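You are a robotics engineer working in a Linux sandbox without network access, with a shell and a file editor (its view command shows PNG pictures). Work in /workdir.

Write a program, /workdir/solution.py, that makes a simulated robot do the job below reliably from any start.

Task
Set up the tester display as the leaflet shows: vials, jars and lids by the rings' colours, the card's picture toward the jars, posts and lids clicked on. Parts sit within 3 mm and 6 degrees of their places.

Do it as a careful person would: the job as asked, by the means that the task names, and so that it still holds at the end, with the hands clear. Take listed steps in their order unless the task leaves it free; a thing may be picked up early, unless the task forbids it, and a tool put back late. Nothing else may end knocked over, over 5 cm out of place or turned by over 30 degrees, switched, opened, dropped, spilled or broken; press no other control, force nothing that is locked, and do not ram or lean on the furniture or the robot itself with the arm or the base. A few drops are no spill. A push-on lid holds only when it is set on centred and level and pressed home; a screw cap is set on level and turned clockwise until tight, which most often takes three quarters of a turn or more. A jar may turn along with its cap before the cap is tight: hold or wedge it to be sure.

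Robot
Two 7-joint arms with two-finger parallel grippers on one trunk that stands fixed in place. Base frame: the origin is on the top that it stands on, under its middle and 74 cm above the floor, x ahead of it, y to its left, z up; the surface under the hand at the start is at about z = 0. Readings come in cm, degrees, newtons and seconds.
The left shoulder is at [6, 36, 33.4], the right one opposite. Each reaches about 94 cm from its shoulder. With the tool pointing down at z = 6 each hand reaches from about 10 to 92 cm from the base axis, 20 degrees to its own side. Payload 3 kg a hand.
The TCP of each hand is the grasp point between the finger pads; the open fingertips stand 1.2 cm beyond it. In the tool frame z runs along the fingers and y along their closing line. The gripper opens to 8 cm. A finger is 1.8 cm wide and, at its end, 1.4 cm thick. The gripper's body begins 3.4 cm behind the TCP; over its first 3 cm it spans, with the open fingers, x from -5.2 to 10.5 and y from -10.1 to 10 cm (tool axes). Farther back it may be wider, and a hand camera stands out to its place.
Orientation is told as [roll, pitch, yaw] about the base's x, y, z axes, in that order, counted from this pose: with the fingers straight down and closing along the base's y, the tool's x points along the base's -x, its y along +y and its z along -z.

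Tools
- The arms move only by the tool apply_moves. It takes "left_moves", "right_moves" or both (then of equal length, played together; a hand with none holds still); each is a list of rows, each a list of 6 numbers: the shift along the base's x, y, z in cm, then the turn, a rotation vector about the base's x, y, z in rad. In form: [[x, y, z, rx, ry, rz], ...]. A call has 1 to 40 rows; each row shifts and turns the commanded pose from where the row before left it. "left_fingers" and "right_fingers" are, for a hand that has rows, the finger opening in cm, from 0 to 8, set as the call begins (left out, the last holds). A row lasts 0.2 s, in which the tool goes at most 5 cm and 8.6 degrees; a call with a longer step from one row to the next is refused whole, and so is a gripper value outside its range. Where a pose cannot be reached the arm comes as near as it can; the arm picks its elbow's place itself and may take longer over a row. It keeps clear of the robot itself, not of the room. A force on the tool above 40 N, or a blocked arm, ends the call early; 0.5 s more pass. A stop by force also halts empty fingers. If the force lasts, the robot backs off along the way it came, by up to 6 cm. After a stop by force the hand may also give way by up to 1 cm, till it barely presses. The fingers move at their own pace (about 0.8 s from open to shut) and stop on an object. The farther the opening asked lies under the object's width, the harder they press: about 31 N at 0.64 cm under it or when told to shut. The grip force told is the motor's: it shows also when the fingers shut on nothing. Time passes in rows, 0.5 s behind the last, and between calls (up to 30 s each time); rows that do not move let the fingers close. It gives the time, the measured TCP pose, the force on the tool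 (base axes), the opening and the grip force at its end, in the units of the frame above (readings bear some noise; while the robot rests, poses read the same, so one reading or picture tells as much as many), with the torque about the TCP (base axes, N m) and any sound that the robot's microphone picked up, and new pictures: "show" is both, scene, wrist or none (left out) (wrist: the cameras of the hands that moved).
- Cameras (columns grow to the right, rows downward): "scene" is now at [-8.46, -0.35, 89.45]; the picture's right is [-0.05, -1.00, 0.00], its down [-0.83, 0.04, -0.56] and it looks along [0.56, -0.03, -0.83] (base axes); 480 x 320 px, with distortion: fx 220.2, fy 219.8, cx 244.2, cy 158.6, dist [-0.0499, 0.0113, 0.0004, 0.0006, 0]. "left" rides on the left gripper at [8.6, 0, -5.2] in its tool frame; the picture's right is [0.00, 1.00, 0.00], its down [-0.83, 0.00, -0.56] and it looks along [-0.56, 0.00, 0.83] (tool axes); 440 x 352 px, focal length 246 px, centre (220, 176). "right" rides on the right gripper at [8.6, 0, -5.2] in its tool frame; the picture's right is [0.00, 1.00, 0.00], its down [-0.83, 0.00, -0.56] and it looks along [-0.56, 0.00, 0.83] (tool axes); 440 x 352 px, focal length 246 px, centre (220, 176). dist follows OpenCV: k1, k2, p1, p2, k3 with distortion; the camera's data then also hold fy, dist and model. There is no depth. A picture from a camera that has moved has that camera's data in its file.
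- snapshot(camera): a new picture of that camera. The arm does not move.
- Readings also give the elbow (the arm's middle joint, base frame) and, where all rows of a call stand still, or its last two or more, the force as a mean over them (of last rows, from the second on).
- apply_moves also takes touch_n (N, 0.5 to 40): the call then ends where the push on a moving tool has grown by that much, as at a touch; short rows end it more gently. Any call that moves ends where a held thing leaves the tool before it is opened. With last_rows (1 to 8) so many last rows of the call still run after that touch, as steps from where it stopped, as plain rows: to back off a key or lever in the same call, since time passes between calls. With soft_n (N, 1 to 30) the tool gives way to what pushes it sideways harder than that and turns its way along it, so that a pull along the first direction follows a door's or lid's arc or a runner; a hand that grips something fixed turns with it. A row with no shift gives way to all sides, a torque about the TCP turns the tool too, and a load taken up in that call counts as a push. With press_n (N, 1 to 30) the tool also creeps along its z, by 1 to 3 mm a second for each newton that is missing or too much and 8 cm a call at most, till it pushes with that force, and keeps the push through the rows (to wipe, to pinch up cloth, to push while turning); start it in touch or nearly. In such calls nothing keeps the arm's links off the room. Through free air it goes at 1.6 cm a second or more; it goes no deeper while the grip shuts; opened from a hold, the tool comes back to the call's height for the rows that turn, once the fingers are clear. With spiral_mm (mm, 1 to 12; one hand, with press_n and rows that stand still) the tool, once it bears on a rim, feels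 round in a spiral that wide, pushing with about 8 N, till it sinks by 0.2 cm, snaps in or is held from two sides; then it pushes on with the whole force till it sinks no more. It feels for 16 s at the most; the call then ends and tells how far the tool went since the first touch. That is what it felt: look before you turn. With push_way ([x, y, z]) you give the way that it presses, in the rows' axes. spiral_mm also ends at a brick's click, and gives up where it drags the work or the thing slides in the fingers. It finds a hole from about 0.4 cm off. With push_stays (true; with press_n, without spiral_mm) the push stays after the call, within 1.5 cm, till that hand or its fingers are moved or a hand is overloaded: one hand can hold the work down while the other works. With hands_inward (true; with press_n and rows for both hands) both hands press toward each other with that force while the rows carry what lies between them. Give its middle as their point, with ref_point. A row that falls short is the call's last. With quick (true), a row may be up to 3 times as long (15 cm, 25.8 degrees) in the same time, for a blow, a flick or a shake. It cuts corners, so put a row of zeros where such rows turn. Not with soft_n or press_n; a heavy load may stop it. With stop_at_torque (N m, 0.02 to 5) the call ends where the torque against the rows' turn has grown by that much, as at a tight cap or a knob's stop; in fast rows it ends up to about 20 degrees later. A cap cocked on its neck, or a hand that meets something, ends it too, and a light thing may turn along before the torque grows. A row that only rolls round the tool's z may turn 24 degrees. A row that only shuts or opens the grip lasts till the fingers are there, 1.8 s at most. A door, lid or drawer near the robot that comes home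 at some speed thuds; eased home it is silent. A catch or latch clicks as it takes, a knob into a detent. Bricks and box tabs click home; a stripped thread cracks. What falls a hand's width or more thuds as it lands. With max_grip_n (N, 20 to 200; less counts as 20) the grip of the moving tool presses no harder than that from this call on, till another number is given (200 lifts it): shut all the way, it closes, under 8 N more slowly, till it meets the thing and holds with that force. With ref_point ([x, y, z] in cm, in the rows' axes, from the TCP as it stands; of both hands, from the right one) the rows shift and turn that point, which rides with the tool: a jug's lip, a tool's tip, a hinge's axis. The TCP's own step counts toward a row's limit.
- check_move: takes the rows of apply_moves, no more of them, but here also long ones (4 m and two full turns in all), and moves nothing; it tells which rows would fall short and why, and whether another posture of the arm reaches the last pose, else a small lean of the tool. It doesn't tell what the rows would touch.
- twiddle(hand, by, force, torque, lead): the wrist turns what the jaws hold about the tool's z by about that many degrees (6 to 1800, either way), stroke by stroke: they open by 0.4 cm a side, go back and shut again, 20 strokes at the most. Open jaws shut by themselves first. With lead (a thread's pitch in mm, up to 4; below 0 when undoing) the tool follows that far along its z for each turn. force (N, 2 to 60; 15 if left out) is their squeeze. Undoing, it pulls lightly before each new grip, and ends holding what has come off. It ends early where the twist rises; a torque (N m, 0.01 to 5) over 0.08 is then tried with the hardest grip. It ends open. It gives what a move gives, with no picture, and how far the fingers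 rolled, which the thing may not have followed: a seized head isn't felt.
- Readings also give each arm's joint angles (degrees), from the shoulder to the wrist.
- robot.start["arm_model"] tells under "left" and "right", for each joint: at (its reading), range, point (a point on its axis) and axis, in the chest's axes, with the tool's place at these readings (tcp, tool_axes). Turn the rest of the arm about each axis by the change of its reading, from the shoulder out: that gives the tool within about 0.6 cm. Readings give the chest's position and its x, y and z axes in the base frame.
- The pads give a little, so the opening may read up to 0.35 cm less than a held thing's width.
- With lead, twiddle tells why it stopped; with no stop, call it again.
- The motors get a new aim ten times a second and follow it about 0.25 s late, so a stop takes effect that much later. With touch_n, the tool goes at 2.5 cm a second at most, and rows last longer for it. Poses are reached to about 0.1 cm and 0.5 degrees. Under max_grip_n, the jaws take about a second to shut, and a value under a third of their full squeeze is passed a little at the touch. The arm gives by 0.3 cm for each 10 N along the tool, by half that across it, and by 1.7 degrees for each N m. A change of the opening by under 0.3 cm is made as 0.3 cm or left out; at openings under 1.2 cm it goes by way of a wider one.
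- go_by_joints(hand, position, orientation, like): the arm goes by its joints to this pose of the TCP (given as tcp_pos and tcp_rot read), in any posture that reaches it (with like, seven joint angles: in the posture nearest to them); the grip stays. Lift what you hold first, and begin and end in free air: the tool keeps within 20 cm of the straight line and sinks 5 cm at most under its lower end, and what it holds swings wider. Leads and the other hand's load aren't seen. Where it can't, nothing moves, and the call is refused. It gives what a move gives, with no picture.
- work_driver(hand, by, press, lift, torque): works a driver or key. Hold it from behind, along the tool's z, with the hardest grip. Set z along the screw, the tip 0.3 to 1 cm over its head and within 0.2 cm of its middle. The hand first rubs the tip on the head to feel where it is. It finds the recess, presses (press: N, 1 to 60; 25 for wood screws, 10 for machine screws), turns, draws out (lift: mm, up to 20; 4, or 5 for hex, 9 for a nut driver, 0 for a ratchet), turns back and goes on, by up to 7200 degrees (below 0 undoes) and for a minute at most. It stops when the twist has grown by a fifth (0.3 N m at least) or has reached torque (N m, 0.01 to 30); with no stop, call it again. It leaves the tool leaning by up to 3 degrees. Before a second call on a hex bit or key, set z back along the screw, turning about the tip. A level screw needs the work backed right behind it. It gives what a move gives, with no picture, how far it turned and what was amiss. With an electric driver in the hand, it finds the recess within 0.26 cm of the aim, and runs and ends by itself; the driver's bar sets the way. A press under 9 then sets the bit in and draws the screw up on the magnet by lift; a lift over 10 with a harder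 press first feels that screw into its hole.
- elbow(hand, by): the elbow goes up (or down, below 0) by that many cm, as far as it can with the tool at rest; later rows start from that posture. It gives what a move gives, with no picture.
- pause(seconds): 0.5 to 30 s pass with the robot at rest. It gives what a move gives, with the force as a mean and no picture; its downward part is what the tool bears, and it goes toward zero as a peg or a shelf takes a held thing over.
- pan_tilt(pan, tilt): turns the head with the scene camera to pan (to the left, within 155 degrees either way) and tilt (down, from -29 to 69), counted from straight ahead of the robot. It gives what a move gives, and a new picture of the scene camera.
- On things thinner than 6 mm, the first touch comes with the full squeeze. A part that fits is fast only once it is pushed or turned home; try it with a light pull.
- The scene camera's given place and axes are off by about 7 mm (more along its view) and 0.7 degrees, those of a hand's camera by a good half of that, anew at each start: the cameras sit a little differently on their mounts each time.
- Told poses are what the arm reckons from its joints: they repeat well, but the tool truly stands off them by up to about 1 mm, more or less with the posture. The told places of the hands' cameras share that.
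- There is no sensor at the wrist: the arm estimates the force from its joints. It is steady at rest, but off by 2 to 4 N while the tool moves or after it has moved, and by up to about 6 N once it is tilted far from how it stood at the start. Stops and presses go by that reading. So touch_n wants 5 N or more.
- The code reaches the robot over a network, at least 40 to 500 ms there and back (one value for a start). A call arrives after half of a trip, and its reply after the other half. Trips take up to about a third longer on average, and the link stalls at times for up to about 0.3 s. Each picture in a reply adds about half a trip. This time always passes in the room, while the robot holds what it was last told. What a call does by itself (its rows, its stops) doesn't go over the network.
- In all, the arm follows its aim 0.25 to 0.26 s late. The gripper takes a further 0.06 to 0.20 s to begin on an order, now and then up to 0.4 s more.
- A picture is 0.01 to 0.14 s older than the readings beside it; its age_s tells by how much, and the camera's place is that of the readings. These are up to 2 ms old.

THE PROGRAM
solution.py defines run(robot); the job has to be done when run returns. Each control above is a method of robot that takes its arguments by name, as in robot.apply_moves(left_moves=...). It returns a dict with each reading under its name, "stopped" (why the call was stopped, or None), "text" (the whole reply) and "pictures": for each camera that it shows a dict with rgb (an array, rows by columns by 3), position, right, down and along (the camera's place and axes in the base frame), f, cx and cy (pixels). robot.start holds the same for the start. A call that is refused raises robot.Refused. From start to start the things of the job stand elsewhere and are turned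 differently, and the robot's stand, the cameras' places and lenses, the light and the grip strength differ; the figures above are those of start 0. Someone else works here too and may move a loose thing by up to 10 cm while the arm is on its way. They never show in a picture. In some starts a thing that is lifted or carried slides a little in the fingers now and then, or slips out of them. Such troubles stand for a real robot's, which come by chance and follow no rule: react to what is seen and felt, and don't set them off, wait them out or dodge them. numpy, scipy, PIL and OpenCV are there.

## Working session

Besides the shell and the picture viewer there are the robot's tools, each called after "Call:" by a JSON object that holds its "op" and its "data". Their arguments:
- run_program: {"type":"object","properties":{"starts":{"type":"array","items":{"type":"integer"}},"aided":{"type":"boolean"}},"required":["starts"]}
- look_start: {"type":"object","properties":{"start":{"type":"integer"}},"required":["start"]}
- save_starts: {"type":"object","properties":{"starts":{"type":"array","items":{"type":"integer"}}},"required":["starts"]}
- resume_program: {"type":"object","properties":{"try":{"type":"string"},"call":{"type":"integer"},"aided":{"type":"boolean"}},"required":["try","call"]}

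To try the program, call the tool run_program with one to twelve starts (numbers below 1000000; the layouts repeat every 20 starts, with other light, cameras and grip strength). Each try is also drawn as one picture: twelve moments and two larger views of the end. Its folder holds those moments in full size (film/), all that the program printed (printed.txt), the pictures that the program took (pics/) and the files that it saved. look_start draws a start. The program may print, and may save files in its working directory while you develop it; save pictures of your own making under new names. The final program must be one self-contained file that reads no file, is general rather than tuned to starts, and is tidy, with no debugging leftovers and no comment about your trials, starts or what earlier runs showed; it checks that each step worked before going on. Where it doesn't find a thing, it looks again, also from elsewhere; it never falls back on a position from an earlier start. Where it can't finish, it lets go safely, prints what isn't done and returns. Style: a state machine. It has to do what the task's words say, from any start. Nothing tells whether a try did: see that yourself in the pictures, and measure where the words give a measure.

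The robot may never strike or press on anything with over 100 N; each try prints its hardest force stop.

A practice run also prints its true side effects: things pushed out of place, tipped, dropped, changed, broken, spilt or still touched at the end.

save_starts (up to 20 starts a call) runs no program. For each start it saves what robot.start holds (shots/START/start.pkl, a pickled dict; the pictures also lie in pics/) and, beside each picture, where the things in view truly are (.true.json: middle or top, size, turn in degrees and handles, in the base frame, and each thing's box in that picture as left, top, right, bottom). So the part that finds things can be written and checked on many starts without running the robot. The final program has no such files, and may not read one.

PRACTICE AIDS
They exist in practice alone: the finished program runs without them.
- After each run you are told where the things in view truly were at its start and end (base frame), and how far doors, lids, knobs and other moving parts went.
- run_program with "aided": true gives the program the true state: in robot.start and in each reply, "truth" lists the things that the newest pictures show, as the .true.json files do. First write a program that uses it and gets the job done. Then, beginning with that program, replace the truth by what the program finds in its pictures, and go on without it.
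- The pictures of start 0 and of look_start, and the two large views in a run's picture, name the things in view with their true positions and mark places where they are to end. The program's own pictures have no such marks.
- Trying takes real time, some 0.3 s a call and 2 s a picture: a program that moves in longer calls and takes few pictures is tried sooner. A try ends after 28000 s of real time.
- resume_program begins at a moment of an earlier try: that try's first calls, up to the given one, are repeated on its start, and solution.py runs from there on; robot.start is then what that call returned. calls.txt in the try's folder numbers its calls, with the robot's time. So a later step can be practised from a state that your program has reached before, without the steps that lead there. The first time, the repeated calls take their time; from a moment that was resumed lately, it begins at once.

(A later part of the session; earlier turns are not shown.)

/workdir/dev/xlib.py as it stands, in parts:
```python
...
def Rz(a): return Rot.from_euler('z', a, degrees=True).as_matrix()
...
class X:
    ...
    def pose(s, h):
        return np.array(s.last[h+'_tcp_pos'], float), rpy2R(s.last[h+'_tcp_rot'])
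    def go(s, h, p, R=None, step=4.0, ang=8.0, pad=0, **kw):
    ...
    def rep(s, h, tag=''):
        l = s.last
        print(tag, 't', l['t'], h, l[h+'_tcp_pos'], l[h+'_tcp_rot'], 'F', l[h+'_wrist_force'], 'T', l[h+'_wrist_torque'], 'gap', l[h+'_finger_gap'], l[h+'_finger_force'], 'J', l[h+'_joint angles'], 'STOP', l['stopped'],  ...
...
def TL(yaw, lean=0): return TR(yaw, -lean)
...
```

Call:
{"op": "run_program", "data": {"starts": [0]}}

```text
start 0: the program crashed; ended at 39 s after 43 calls; force stops 0; side effects: none; picture: runs/008_start0/film.png
truly, at the start (base frame, cm): display plinth middle [55.2, -2.2, 1.3], turned -70.0 degrees; display riser middle [48.0, -27.7, 2.6], turned 134.0 degrees; header card middle [36.2, -32.5, 4.8], turned 90.0 degrees; pink serum vial middle [67.5, -27.8, 3.2], turned 174.0 degrees; pink cream jar middle [68.4, 22.5, 1.6], turned -172.0 degrees; teal serum vial middle [58.1, -44.6, 3.8], turned -179.0 degrees; teal cream jar middle [61.7, 28.4, 2.2], turned -111.0 degrees; orange serum vial middle [67.3, -22.2, 1.1], turned 96.0 degrees; orange cream jar middle [52.0, 20.5, 2.2], turned 90.0 degrees; purple serum vial middle [67.0, -34.3, 3.2], turned -44.0 degrees; purple cream jar middle [52.0, 27.7, 2.2], turned 90.0 degrees; card post middle [41.0, 35.5, 4.6], turned 90.0 degrees; card post middle [52.0, 35.5, 4.6], turned 90.0 degrees; pink jar lid middle [38.0, 27.7, 1.3], turned 90.0 degrees; teal jar lid middle [38.0, 20.5, 1.3], turned 90.0 degrees; orange jar lid middle [45.0, 27.7, 1.3], turned 90.0 degrees
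truly, at the end (base frame, cm): display plinth middle [55.2, -2.2, 1.3], turned -70.0 degrees; display riser middle [48.0, -27.7, 2.6], turned 134.0 degrees; header card middle [36.2, -32.5, 4.8], turned 90.0 degrees; pink serum vial middle [67.5, -27.8, 3.2], turned 174.0 degrees; pink cream jar middle [68.4, 22.5, 1.6], turned -172.0 degrees; teal serum vial middle [58.1, -44.6, 3.8], turned -179.0 degrees; teal cream jar middle [61.7, 28.4, 2.2], turned -111.0 degrees; orange serum vial middle [67.3, -22.2, 1.1], turned 96.0 degrees; orange cream jar middle [52.0, 20.5, 2.2], turned 90.0 degrees; purple serum vial middle [67.0, -34.3, 3.2], turned -44.0 degrees; purple cream jar middle [52.0, 27.7, 2.2], turned 90.0 degrees; card post middle [41.0, 35.5, 4.6], turned 90.0 degrees; card post middle [52.0, 35.5, 4.6], turned 90.0 degrees; pink jar lid middle [38.0, 27.7, 1.3], turned 90.0 degrees; teal jar lid middle [38.0, 20.5, 1.3], turned 90.0 degrees; orange jar lid middle [45.0, 27.7, 1.3], turned 90.0 degrees
 0) [0.08 0.01 0.   0.   0.   0.  ]
(0.03, 0, 0) [0.08 0.01 0.   0.   0.   0.  ]
(0.03, 0, 0) [0.08 0.01 0.   0.   0.   0.  ]
(-0.03, 0, 0) [0.08 0.01 0.   0.   0.   0.  ]
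(-0.03, 0, 0) [0.08 0.01 0.   0.   0.   0.  ]
(-0.03, 0, 0) [0.08 0.01 0.   0.   0.   0.  ]
(-0.03, 0, 0) [0.04 0.01 0.01 0.   0.   0.  ]
(-0.03, 0, 0) [0.05 0.01 0.   0.   0.   0.  ]
(0, 0.03, 0) [0.05 0.01 0.   0.   0.   0.  ]
(0, 0.03, 0) [0.05 0.01 0.   0.   0.   0.  ]
(0, 0.03, 0) [0.04 0.13 0.02 0.   0.   0.  ]
(0, 0.03, 0) [0.04 0.13 0.02 0.   0.   0.  ]
(0, -0.03, 0) [0.04 0.13 0.02 0.   0.   0.  ]
(0, -0.03, 0) [0.04 0.13 0.02 0.   0.   0.  ]
(0, -0.03, 0) [ 0.04  0.02 -0.01  0.    0.    0.  ]
(0, -0.03, 0) [ 0.04  0.03 -0.01  0.    0.    0.  ]
C: closed loop
 t 31.6 left [59.4, 6.78, 15.98] [0.0, 0.3, -69.9] F [-0.8, 1.0, -1.0] T [-0.12, -0.03, 0.04] gap 8.02 0.0 J [13.9, 24.0, 15.5, 113.9, -9.3, 43.6, -35.0] STOP None {}
 t 32.5 left [59.35, 6.84, 11.95] [0.1, -0.4, -69.7] F [-0.5, -0.1, 0.4] T [0.02, -0.03, 0.18] gap 8.02 0.0 J [14.3, 27.9, 14.6, 114.8, -10.7, 38.2, -34.0] STOP None {}
[-0.05  0.02 -0.05 -0.34 -0.23  0.04]
[-0.02  0.01  0.11  0.15  0.16  0.04]
[ 0.03  0.01 -0.08  0.12  0.26  0.04]
[ 0.   -0.01  0.02  0.1  -0.28  0.04]
[ 0.01  0.02  0.02 -0.34 -0.23  0.04]
[ 0.03 -0.03  0.04  0.15  0.16  0.04]
 t 38.0 left [62.96, -3.05, 14.96] [0.3, -2.8, -39.8] F [-0.4, 1.1, 1.0] T [-0.17, 0.0, 0.06] gap 8.02 0.1 J [26.1, 35.7, 9.7, 96.0, -7.8, 46.1, -0.7] STOP None {}
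 t 38.7 left [62.98, -3.12, 14.86] [0.3, -2.9, -39.4] F [-0.4, 0.9, 0.8] T [-0.12, 0.06, 0.08] gap 8.02 0.2 J [26.2, 35.9, 9.6, 95.9, -7.8, 46.0, -0.2] STOP None {}
[-1.26  3.2   2.86  0.87  0.74 -9.64]
Traceback (most recent call last):
  File "solution.py", line 74, in run
    raw([list(-e[:3]) + list(-np.radians(e[3:]))])
    ~~~^^^^^^^^^^^^^^^^^^^^^^^^^^^^^^^^^^^^^^^^^^^
  File "solution.py", line 55, in raw
    x.last = robot.apply_moves(**{h + '_moves': rows}, **kw); return x.pose(h)
             ~~~~~~~~~~~~~~~~~^^^^^^^^^^^^^^^^^^^^^^^^^^^^^^
Refused: row 1 steps farther than a row can; nothing moved
```

```bash
cd /workdir; cat runs/008*/printed.txt | cut -c1-700 | head -48
```

```text
A: commanded persists?
(0, -3, 0) [-0.03 -0.02  0.    0.2   0.1  -0.  ] 1.0
(0, 3, 0) [0.   0.07 0.04 0.   0.   0.  ] 2.1
(3, 0, 0) [ 0.02  0.01 -0.02  0.    0.2   0.  ] 3.1
(-3, 0, 0) [-0.06 -0.03  0.    0.   -0.1   0.  ] 4.0
(0, 0, -3) [-0.03 -0.01 -0.04  0.    0.1   0.  ] 5.0
(0, 0, 3) [ 0.02 -0.02  0.08  0.    0.    0.  ] 6.0
(0, -3, 0) [ 0.   -0.01 -0.05  0.2   0.1  -0.  ] 6.9
(0, 3, 0) [ 0.02 -0.03  0.02 -0.1   0.    0.  ] 7.9
(3, 0, 0) [ 0.   -0.01 -0.01  0.    0.2   0.  ] 8.9
(-3, 0, 0) [-0.06 -0.01  0.01  0.   -0.1   0.  ] 9.8
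(0, 0, -3) [0.02 0.01 0.05 0.   0.1  0.  ] 10.8
(0, 0, 3) [ 0.   -0.02  0.08  0.    0.    0.  ] 11.8
zeros
[ 0.   -0.01  0.05  0.    0.    0.  ] 13.0
[ 0.   -0.01  0.05  0.    0.    0.  ] 14.1
[ 0.   -0.01  0.05  0.    0.    0.  ] 15.3
B: tiny steps
(0.03, 0, 0) [ 0.   -0.01  0.05  0.    0.    0.  ]
(0.03, 0, 0) [0.08 0.01 0.   0.   0.1  0.  ]
(0.03, 0, 0) [0.08 0.01 0.   0.   0.   0.  ]
(0.03, 0, 0) [0.08 0.01 0.   0.   0.   0.  ]
(0.03, 0, 0) [0.08 0.01 0.   0.   0.   0.  ]
(-0.03, 0, 0) [0.08 0.01 0.   0.   0.   0.  ]
(-0.03, 0, 0) [0.08 0.01 0.   0.   0.   0.  ]
(-0.03, 0, 0) [0.08 0.01 0.   0.   0.   0.  ]
(-0.03, 0, 0) [0.04 0.01 0.01 0.   0.   0.  ]
(-0.03, 0, 0) [0.05 0.01 0.   0.   0.   0.  ]
(0, 0.03, 0) [0.05 0.01 0.   0.   0.   0.  ]
(0, 0.03, 0) [0.05 0.01 0.   0.   0.   0.  ]
(0, 0.03, 0) [0.04 0.13 0.02 0.   0.   0.  ]
(0, 0.03, 0) [0.04 0.13 0.02 0.   0.   0.  ]
(0, -0.03, 0) [0.04 0.13 0.02 0.   0.   0.  ]
(0, -0.03, 0) [0.04 0.13 0.02 0.   0.   0.  ]
(0, -0.03, 0) [ 0.04  0.02 -0.01  0.    0.    0.  ]
(0, -0.03, 0) [ 0.04  0.03 -0.01  0.    0.    0.  ]
C: closed loop
 t 31.6 left [59.4, 6.78, 15.98] [0.0, 0.3, -69.9] F [-0.8, 1.0, -1.0] T [-0.12, -0.03, 0.04] gap 8.02 0.0 J [13.9, 24.0, 15.5, 113.9, -9.3, 43.6, -35.0] STOP None {}
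 t 32.5 left [59.35, 6.84, 11.95] [0.1, -0.4, -69.7] F [-0.5, -0.1, 0.4] T [0.02, -0.03, 0.18] gap 8.02 0.0 J [14.3, 27.9, 14.6, 114.8, -10.7, 38.2, -34.0] STOP None {}
[-0.05  0.02 -0.05 -0.34 -0.23  0.04]
[-0.02  0.01  0.11  0.15  0.16  0.04]
[ 0.03  0.01 -0.08  0.12  0.26  0.04]
[ 0.   -0.01  0.02  0.1  -0.28  0.04]
[ 0.01  0.02  0.02 -0.34 -0.23  0.04]
[ 0.03 -0.03  0.04  0.15  0.16  0.04]
 t 38.0 left [62.96, -3.05, 14.96] [0.3, -2.8, -39.8] F [-0.4, 1.1, 1.0] T [-0.17, 0.0, 0.06] gap 8.02 0.1 J [26.1, 35.7, 9.7, 96.0, -7.8, 46.1, -0.7] STOP None {}
 t 38.7 left [62.98, -3.12, 14.86] [0.3, -2.9, -39.4] F [-0.4, 0.9, 0.8] T [-0.12, 0.06, 0.08] gap 8.02 0.2 J [26.2, 35.9, 9.6, 95.9, -7.8, 46.0, -0.2] STOP None {}
[-1.26  3.2   2.86  0.87  0.74 -9.64]
```

```bash
cd /workdir; cat > dev/e6.py <<'EOF'
PL = np.array([55.16, -2.21, 0]); PA = -69.74
def pl(x, y, z): return PL + Rz(PA) @ [x, y, z]
def extra(x):
    known = ('left_', 'right_', 'chest', 'head', 't:')
    print('    |', [l for l in x.last['text'].split('\n') if not l.startswith(known)])
def run(robot):
    x = X(robot); h = 'left'
    def raw(rows, **kw):
        x.last = robot.apply_moves(**{h + '_moves': rows}, **kw); return x.pose(h)
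    def err(p, R):
        q, S = x.pose(h); return np.r_[q - p, np.degrees(Rot.from_matrix(S @ R.T).as_rotvec())].round(2)
    x.go(h, pl(-7, 7.1, 16), TL(PA)); x.go(h, pl(7, 7.1, 16), TL(PA + 40, 4)); extra(x)
    raw([[0] * 6]); x.rep(h)
    x.go('right', [45, -42, 28], TL(0)); x.rep(h)
    raw([[0] * 6]); x.rep(h)
    def tip(p, R):
        q, S = x.pose(h); return (q + S @ [0, 0, 6.8] - p - R @ [0, 0, 6.8]).round(2)
    for (a, b, R) in [(-7, 7.1, TL(PA)), (7, 7.1, TL(PA + 90)), (0, -5, TL(PA - 90))]:
        print('D: descent, open loop')
        x.go(h, pl(a, b, 16), R)
        for i in range(5):
            raw([[0, 0, -.3, 0, 0, 0]] * 3); t = pl(a, b, 15.1 - .9 * i); print(err(t, R), tip(t, R))
        print('closed on tip')
        x.go(h, pl(a, b, 16), R)
        for i in range(7):
            t = pl(a, b, 16 - .6 * i); e = tip(t, R)
            raw([[-.6 * e[0] / 2, -.6 * e[1] / 2, -.3, 0, 0, 0]] * 2); t = pl(a, b, 15.4 - .6 * i); print(err(t, R), tip(t, R))
    x.go(h, [50, 25, 28], TL(-60))
    t0 = time.time()
    r = robot.check_move(left_moves=[[0, 0, 0, 0, 0, 2], [0, 0, 0, 0, 0, 2], [50, 0, 0, 0, 0, 0]]); print(r['text'], time.time() - t0)
    x.last = robot.go_by_joints(hand=h, position=[50, 25, 28], orientation=[0, 0, -60], like=[14, -10, 0, 140, 0, 50, -46]); x.rep(h); extra(x)
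    x.last = robot.go_by_joints(hand=h, position=[50, 25, 28], orientation=[0, 0, 170], like=[14, -10, 0, 140, 0, 50, -176]); x.rep(h)
    x.last = robot.go_by_joints(hand=h, position=[60, 5, 28], orientation=[0, 0, 100], like=[-10, 30, 40, 110, -30, 60, 110]); x.rep(h)
    r = robot.apply_moves(left_moves=[[0]*6], show='wrist'); print(r['pictures'].keys(), r['pictures']['left']['age_s'])
    r = robot.pan_tilt(pan=20, tilt=60); print(r['pictures']['scene']['position'], r['t'])
EOF
cat dev/xlib.py dev/e6.py > solution.py
```

```text
(no output)
```

Call:
{"op": "run_program", "data": {"starts": [0], "aided": true}}

```text
start 0: the program ran to its end; ended at 77 s after 54 calls; force stops 0; side effects: none; picture: runs/009_start0/film.png
truly, at the start (base frame, cm): display plinth middle [55.2, -2.2, 1.3], turned -70.0 degrees; display riser middle [48.0, -27.7, 2.6], turned 134.0 degrees; header card middle [36.2, -32.5, 4.8], turned 90.0 degrees; pink serum vial middle [67.5, -27.8, 3.2], turned 174.0 degrees; pink cream jar middle [68.4, 22.5, 1.6], turned -172.0 degrees; teal serum vial middle [58.1, -44.6, 3.8], turned -179.0 degrees; teal cream jar middle [61.7, 28.4, 2.2], turned -111.0 degrees; orange serum vial middle [67.3, -22.2, 1.1], turned 96.0 degrees; orange cream jar middle [52.0, 20.5, 2.2], turned 90.0 degrees; purple serum vial middle [67.0, -34.3, 3.2], turned -44.0 degrees; purple cream jar middle [52.0, 27.7, 2.2], turned 90.0 degrees; card post middle [41.0, 35.5, 4.6], turned 90.0 degrees; card post middle [52.0, 35.5, 4.6], turned 90.0 degrees; pink jar lid middle [38.0, 27.7, 1.3], turned 90.0 degrees; teal jar lid middle [38.0, 20.5, 1.3], turned 90.0 degrees; orange jar lid middle [45.0, 27.7, 1.3], turned 90.0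 degrees
truly, at the end (base frame, cm): display plinth middle [55.2, -2.2, 1.3], turned -70.0 degrees; display riser middle [48.0, -27.7, 2.6], turned 134.0 degrees; header card middle [36.2, -32.5, 4.8], turned 90.0 degrees; pink serum vial middle [67.5, -27.8, 3.2], turned 174.0 degrees; pink cream jar middle [68.4, 22.5, 1.6], turned -172.0 degrees; teal serum vial middle [58.1, -44.6, 3.8], turned -179.0 degrees; teal cream jar middle [61.7, 28.4, 2.2], turned -111.0 degrees; orange serum vial middle [67.3, -22.2, 1.1], turned 96.0 degrees; orange cream jar middle [52.0, 20.5, 2.2], turned 90.0 degrees; purple serum vial middle [67.0, -34.3, 3.2], turned -44.0 degrees; purple cream jar middle [52.0, 27.7, 2.2], turned 90.0 degrees; card post middle [41.0, 35.5, 4.6], turned 90.0 degrees; card post middle [52.0, 35.5, 4.6], turned 90.0 degrees; pink jar lid middle [38.0, 27.7, 1.3], turned 90.0 degrees; teal jar lid middle [38.0, 20.5, 1.3], turned 90.0 degrees; orange jar lid middle [45.0, 27.7, 1.3], turned 90.0 degrees
0.7, -0.7] T [-0.06, 0.01, -0.1] gap 8.02 0.0 J [36.2, 41.0, -0.3, 83.9, 0.3, 55.1, 56.0] STOP None {}
[-0.01 -0.02 -0.03  0.    0.   -0.16] [-0.01 -0.02 -0.03]
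[-0.    0.07 -0.05  0.    0.   -0.16] [-0.    0.07 -0.05]
[-0.01 -0.03 -0.06  0.    0.   -0.16] [-0.01 -0.03 -0.06]
[ 0.02 -0.06 -0.03  0.    0.   -0.16] [ 0.02 -0.06 -0.03]
[ 0.04  0.02 -0.01  0.    0.   -0.16] [ 0.04  0.02 -0.01]
[-0.01  0.01 -0.06  0.    0.   -0.16] [-0.01  0.01 -0.06]
[-0.04  0.02 -0.12 -0.03  0.09 -0.16] [-0.06  0.01 -0.12]
D: descent, open loop
 t 45.1 left [50.4, -4.01, 16.09] [-0.1, 0.2, -159.8] F [0.0, 0.1, 0.3] T [0.17, 0.12, -0.05] gap 8.02 0.1 J [7.3, 26.2, 36.2, 116.0, -22.2, 44.6, -103.0] STOP None {}
[-0.06 -0.09  0.13  0.22 -0.02  0.24] [-0.06 -0.06  0.13]
[-0.01 -0.06  0.18  0.13 -0.06  0.24] [-0.   -0.04  0.18]
[-0.06 -0.05  0.09  0.22 -0.02  0.14] [-0.06 -0.02  0.09]
[-0.04 -0.08  0.13  0.13 -0.06  0.24] [-0.03 -0.06  0.13]
[-0.04 -0.07  0.1   0.22 -0.02  0.24] [-0.04 -0.04  0.1 ]
closed on tip
 t 51.9 left [50.4, -3.9, 16.03] [-0.2, 0.1, -160.0] F [0.4, -0.2, 0.1] T [0.06, 0.06, -0.12] gap 8.02 0.1 J [7.1, 26.2, 36.4, 116.0, -22.2, 44.6, -103.3] STOP None {}
[ 0.   -0.01  0.04 -0.32 -0.01 -0.26] [ 0.   -0.05  0.04]
[-0.01 -0.02  0.05 -0.32 -0.01 -0.26] [-0.01 -0.06  0.05]
[-0.02  0.04  0.03 -0.32 -0.01 -0.26] [-0.02  0.    0.03]
[ 0.1   0.04 -0.   -0.32 -0.01 -0.26] [0.1 0.  0. ]
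[-0.01  0.03  0.   -0.32 -0.01 -0.26] [-0.01 -0.01  0.  ]
[-0.01  0.04  0.06 -0.32 -0.01 -0.26] [-0.01  0.    0.06]
[-0.04  0.05  0.07 -0.32 -0.01 -0.26] [-0.04  0.01  0.07]
 t 62.1 left [50.08, 24.96, 27.92] [-0.3, 0.0, -59.9] F [-0.2, -1.4, -0.2] T [0.1, 0.02, 0.01] gap 8.02 0.1 J [-9.8, -13.1, 23.4, 140.3, 6.8, 52.1, -51.1] STOP None {}
left hand would fall short: row 2, 3 (row 2: joint 2, 7 at its end (1 is at the shoulder); short by 0.1 cm and 11.0 degrees; no clear posture reaches the last pose from here) 0.6805524826049805
 t 63.6 left [49.99, 25.0, 27.99] [-0.2, -0.1, -60.0] F [-1.1, -0.1, 1.4] T [0.03, -0.12, -0.02] gap 8.02 0.0 J [12.2, -12.2, 1.8, 140.6, 0.7, 51.8, -46.5] STOP None {}
    | []
 t 67.4 left [49.98, 25.02, 28.0] [0.2, 0.0, 169.8] F [-0.9, -1.1, -0.9] T [0.12, -0.08, 0.07] gap 8.02 0.1 J [16.9, -12.4, -2.9, 140.7, -0.5, 51.6, -175.8] STOP None {}
 t 74.6 left [60.0, 5.03, 28.02] [0.0, -0.1, 100.1] F [-0.5, 0.3, 0.2] T [-0.11, 0.02, 0.11] gap 8.02 0.1 J [-87.0, -46.5, 100.3, 102.7, 47.9, 73.9, 100.8] STOP None {}
dict_keys(['left']) 0.13
[-9.36  2.42 88.95] 76.8
```

```bash
cd /workdir; cat runs/009*/printed.txt | sed -E 's/F \[.*J //' | cut -c1-600 | head -40
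```

```text
 t 2.4 left [59.41, 6.84, 15.97] [0.1, 0.3, -69.8] [13.9, 23.9, 15.4, 114.0, -9.3, 43.4, -34.9] STOP None {}
 t 3.9 left [63.1, -3.05, 15.99] [0.4, -3.3, -39.5] [25.5, 34.8, 10.2, 96.1, -8.1, 46.5, -0.3] STOP None {}
    | ['left hand out of reach, approached as far as the arm can: row 5 (row 5: the arm would meet the other arm; short by 1.2 cm and 3.0 degrees)', "left joints allow a turn about the tool's z of: [230.0, -150.0]"]
 t 4.7 left [63.08, -3.04, 15.98] [0.4, -3.3, -39.7] [25.5, 34.8, 10.3, 96.2, -8.1, 46.4, -0.4] STOP None {}
 t 7.6 right [45.07, -42.01, 28.02] [0.0, 0.1, 0.1] [-0.6, -23.0, -8.1, 150.6, -4.0, 52.4, -5.7] STOP None {}
 t 7.6 left [63.1, -3.02, 15.98] [0.4, -3.3, -39.7] [25.5, 34.8, 10.3, 96.2, -8.1, 46.4, -0.4] STOP None {}
 t 8.4 left [63.1, -3.02, 15.98] [0.4, -3.3, -39.7] [25.5, 34.8, 10.3, 96.2, -8.1, 46.4, -0.4] STOP None {}
D: descent, open loop
 t 9.8 left [59.34, 6.83, 15.99] [0.2, 0.0, -70.1] [13.5, 23.7, 15.8, 114.3, -9.5, 43.0, -35.1] STOP None {}
[-0.05 -0.02 -0.02  0.22 -0.02 -0.16] [-0.04  0.01 -0.02]
[-0.06  0.02 -0.06  0.22 -0.02 -0.16] [-0.05  0.05 -0.06]
[-0.09 -0.05 -0.04  0.22 -0.02 -0.16] [-0.08 -0.02 -0.04]
[-0.07 -0.04  0.    0.13 -0.06 -0.16] [-0.06 -0.02  0.  ]
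[-0.06 -0.02 -0.03  0.22 -0.02 -0.16] [-0.05  0.01 -0.03]
closed on tip
 t 16.6 left [59.38, 6.83, 16.01] [-0.1, -0.3, -69.9] [13.2, 23.7, 16.1, 114.3, -9.0, 43.0, -35.3] STOP None {}
[-0.03  0.02  0.   -0.22  0.02 -0.16] [-0.03 -0.    0.  ]
[ 0.06  0.02  0.   -0.22  0.02 -0.16] [ 0.06 -0.    0.  ]
[ 0.02  0.05 -0.04 -0.22  0.02 -0.16] [ 0.02  0.03 -0.04]
[ 0.05  0.04 -0.02 -0.22  0.02 -0.16] [ 0.05  0.02 -0.02]
[ 0.01 -0.05 -0.06 -0.22  0.02 -0.16] [ 0.01 -0.07 -0.06]
[ 0.02 -0.02  0.01 -0.22  0.02 -0.16] [ 0.02 -0.04  0.01]
[-0.06  0.02  0.01 -0.22  0.02 -0.16] [-0.06 -0.    0.01]
D: descent, open loop
 t 26.3 left [64.27, -6.31, 16.01] [0.0, 0.0, 20.9] [36.4, 41.0, -0.5, 83.7, 0.4, 55.3, 56.6] STOP None {}
[ 0.02 -0.    0.04  0.    0.    0.34] [ 0.02 -0.    0.04]
[ 0.04 -0.02  0.    0.    0.    0.34] [ 0.04 -0.02  0.  ]
[ 0.02 -0.   -0.03  0.    0.    0.34] [ 0.02 -0.   -0.03]
[ 0.03 -0.04  0.03 -0.09 -0.03  0.34] [ 0.03 -0.05  0.03]
[ 0.02 -0.01  0.04  0.    0.    0.34] [ 0.02 -0.01  0.04]
closed on tip
 t 33.1 left [64.21, -6.33, 15.93] [0.0, 0.0, 20.1] [36.2, 41.0, -0.3, 83.9, 0.3, 55.1, 56.0] STOP None {}
[-0.01 -0.02 -0.03  0.    0.   -0.16] [-0.01 -0.02 -0.03]
[-0.    0.07 -0.05  0.    0.   -0.16] [-0.    0.07 -0.05]
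[-0.01 -0.03 -0.06  0.    0.   -0.16] [-0.01 -0.03 -0.06]
[ 0.02 -0.06 -0.03  0.    0.   -0.16] [ 0.02 -0.06 -0.03]
[ 0.04  0.02 -0.01  0.    0.   -0.16] [ 0.04  0.02 -0.01]
[-0.01  0.01 -0.06  0.    0.   -0.16] [-0.01  0.01 -0.06]
[-0.04  0.02 -0.12 -0.03  0.09 -0.16] [-0.06  0.01 -0.12]
D: descent, open loop
```

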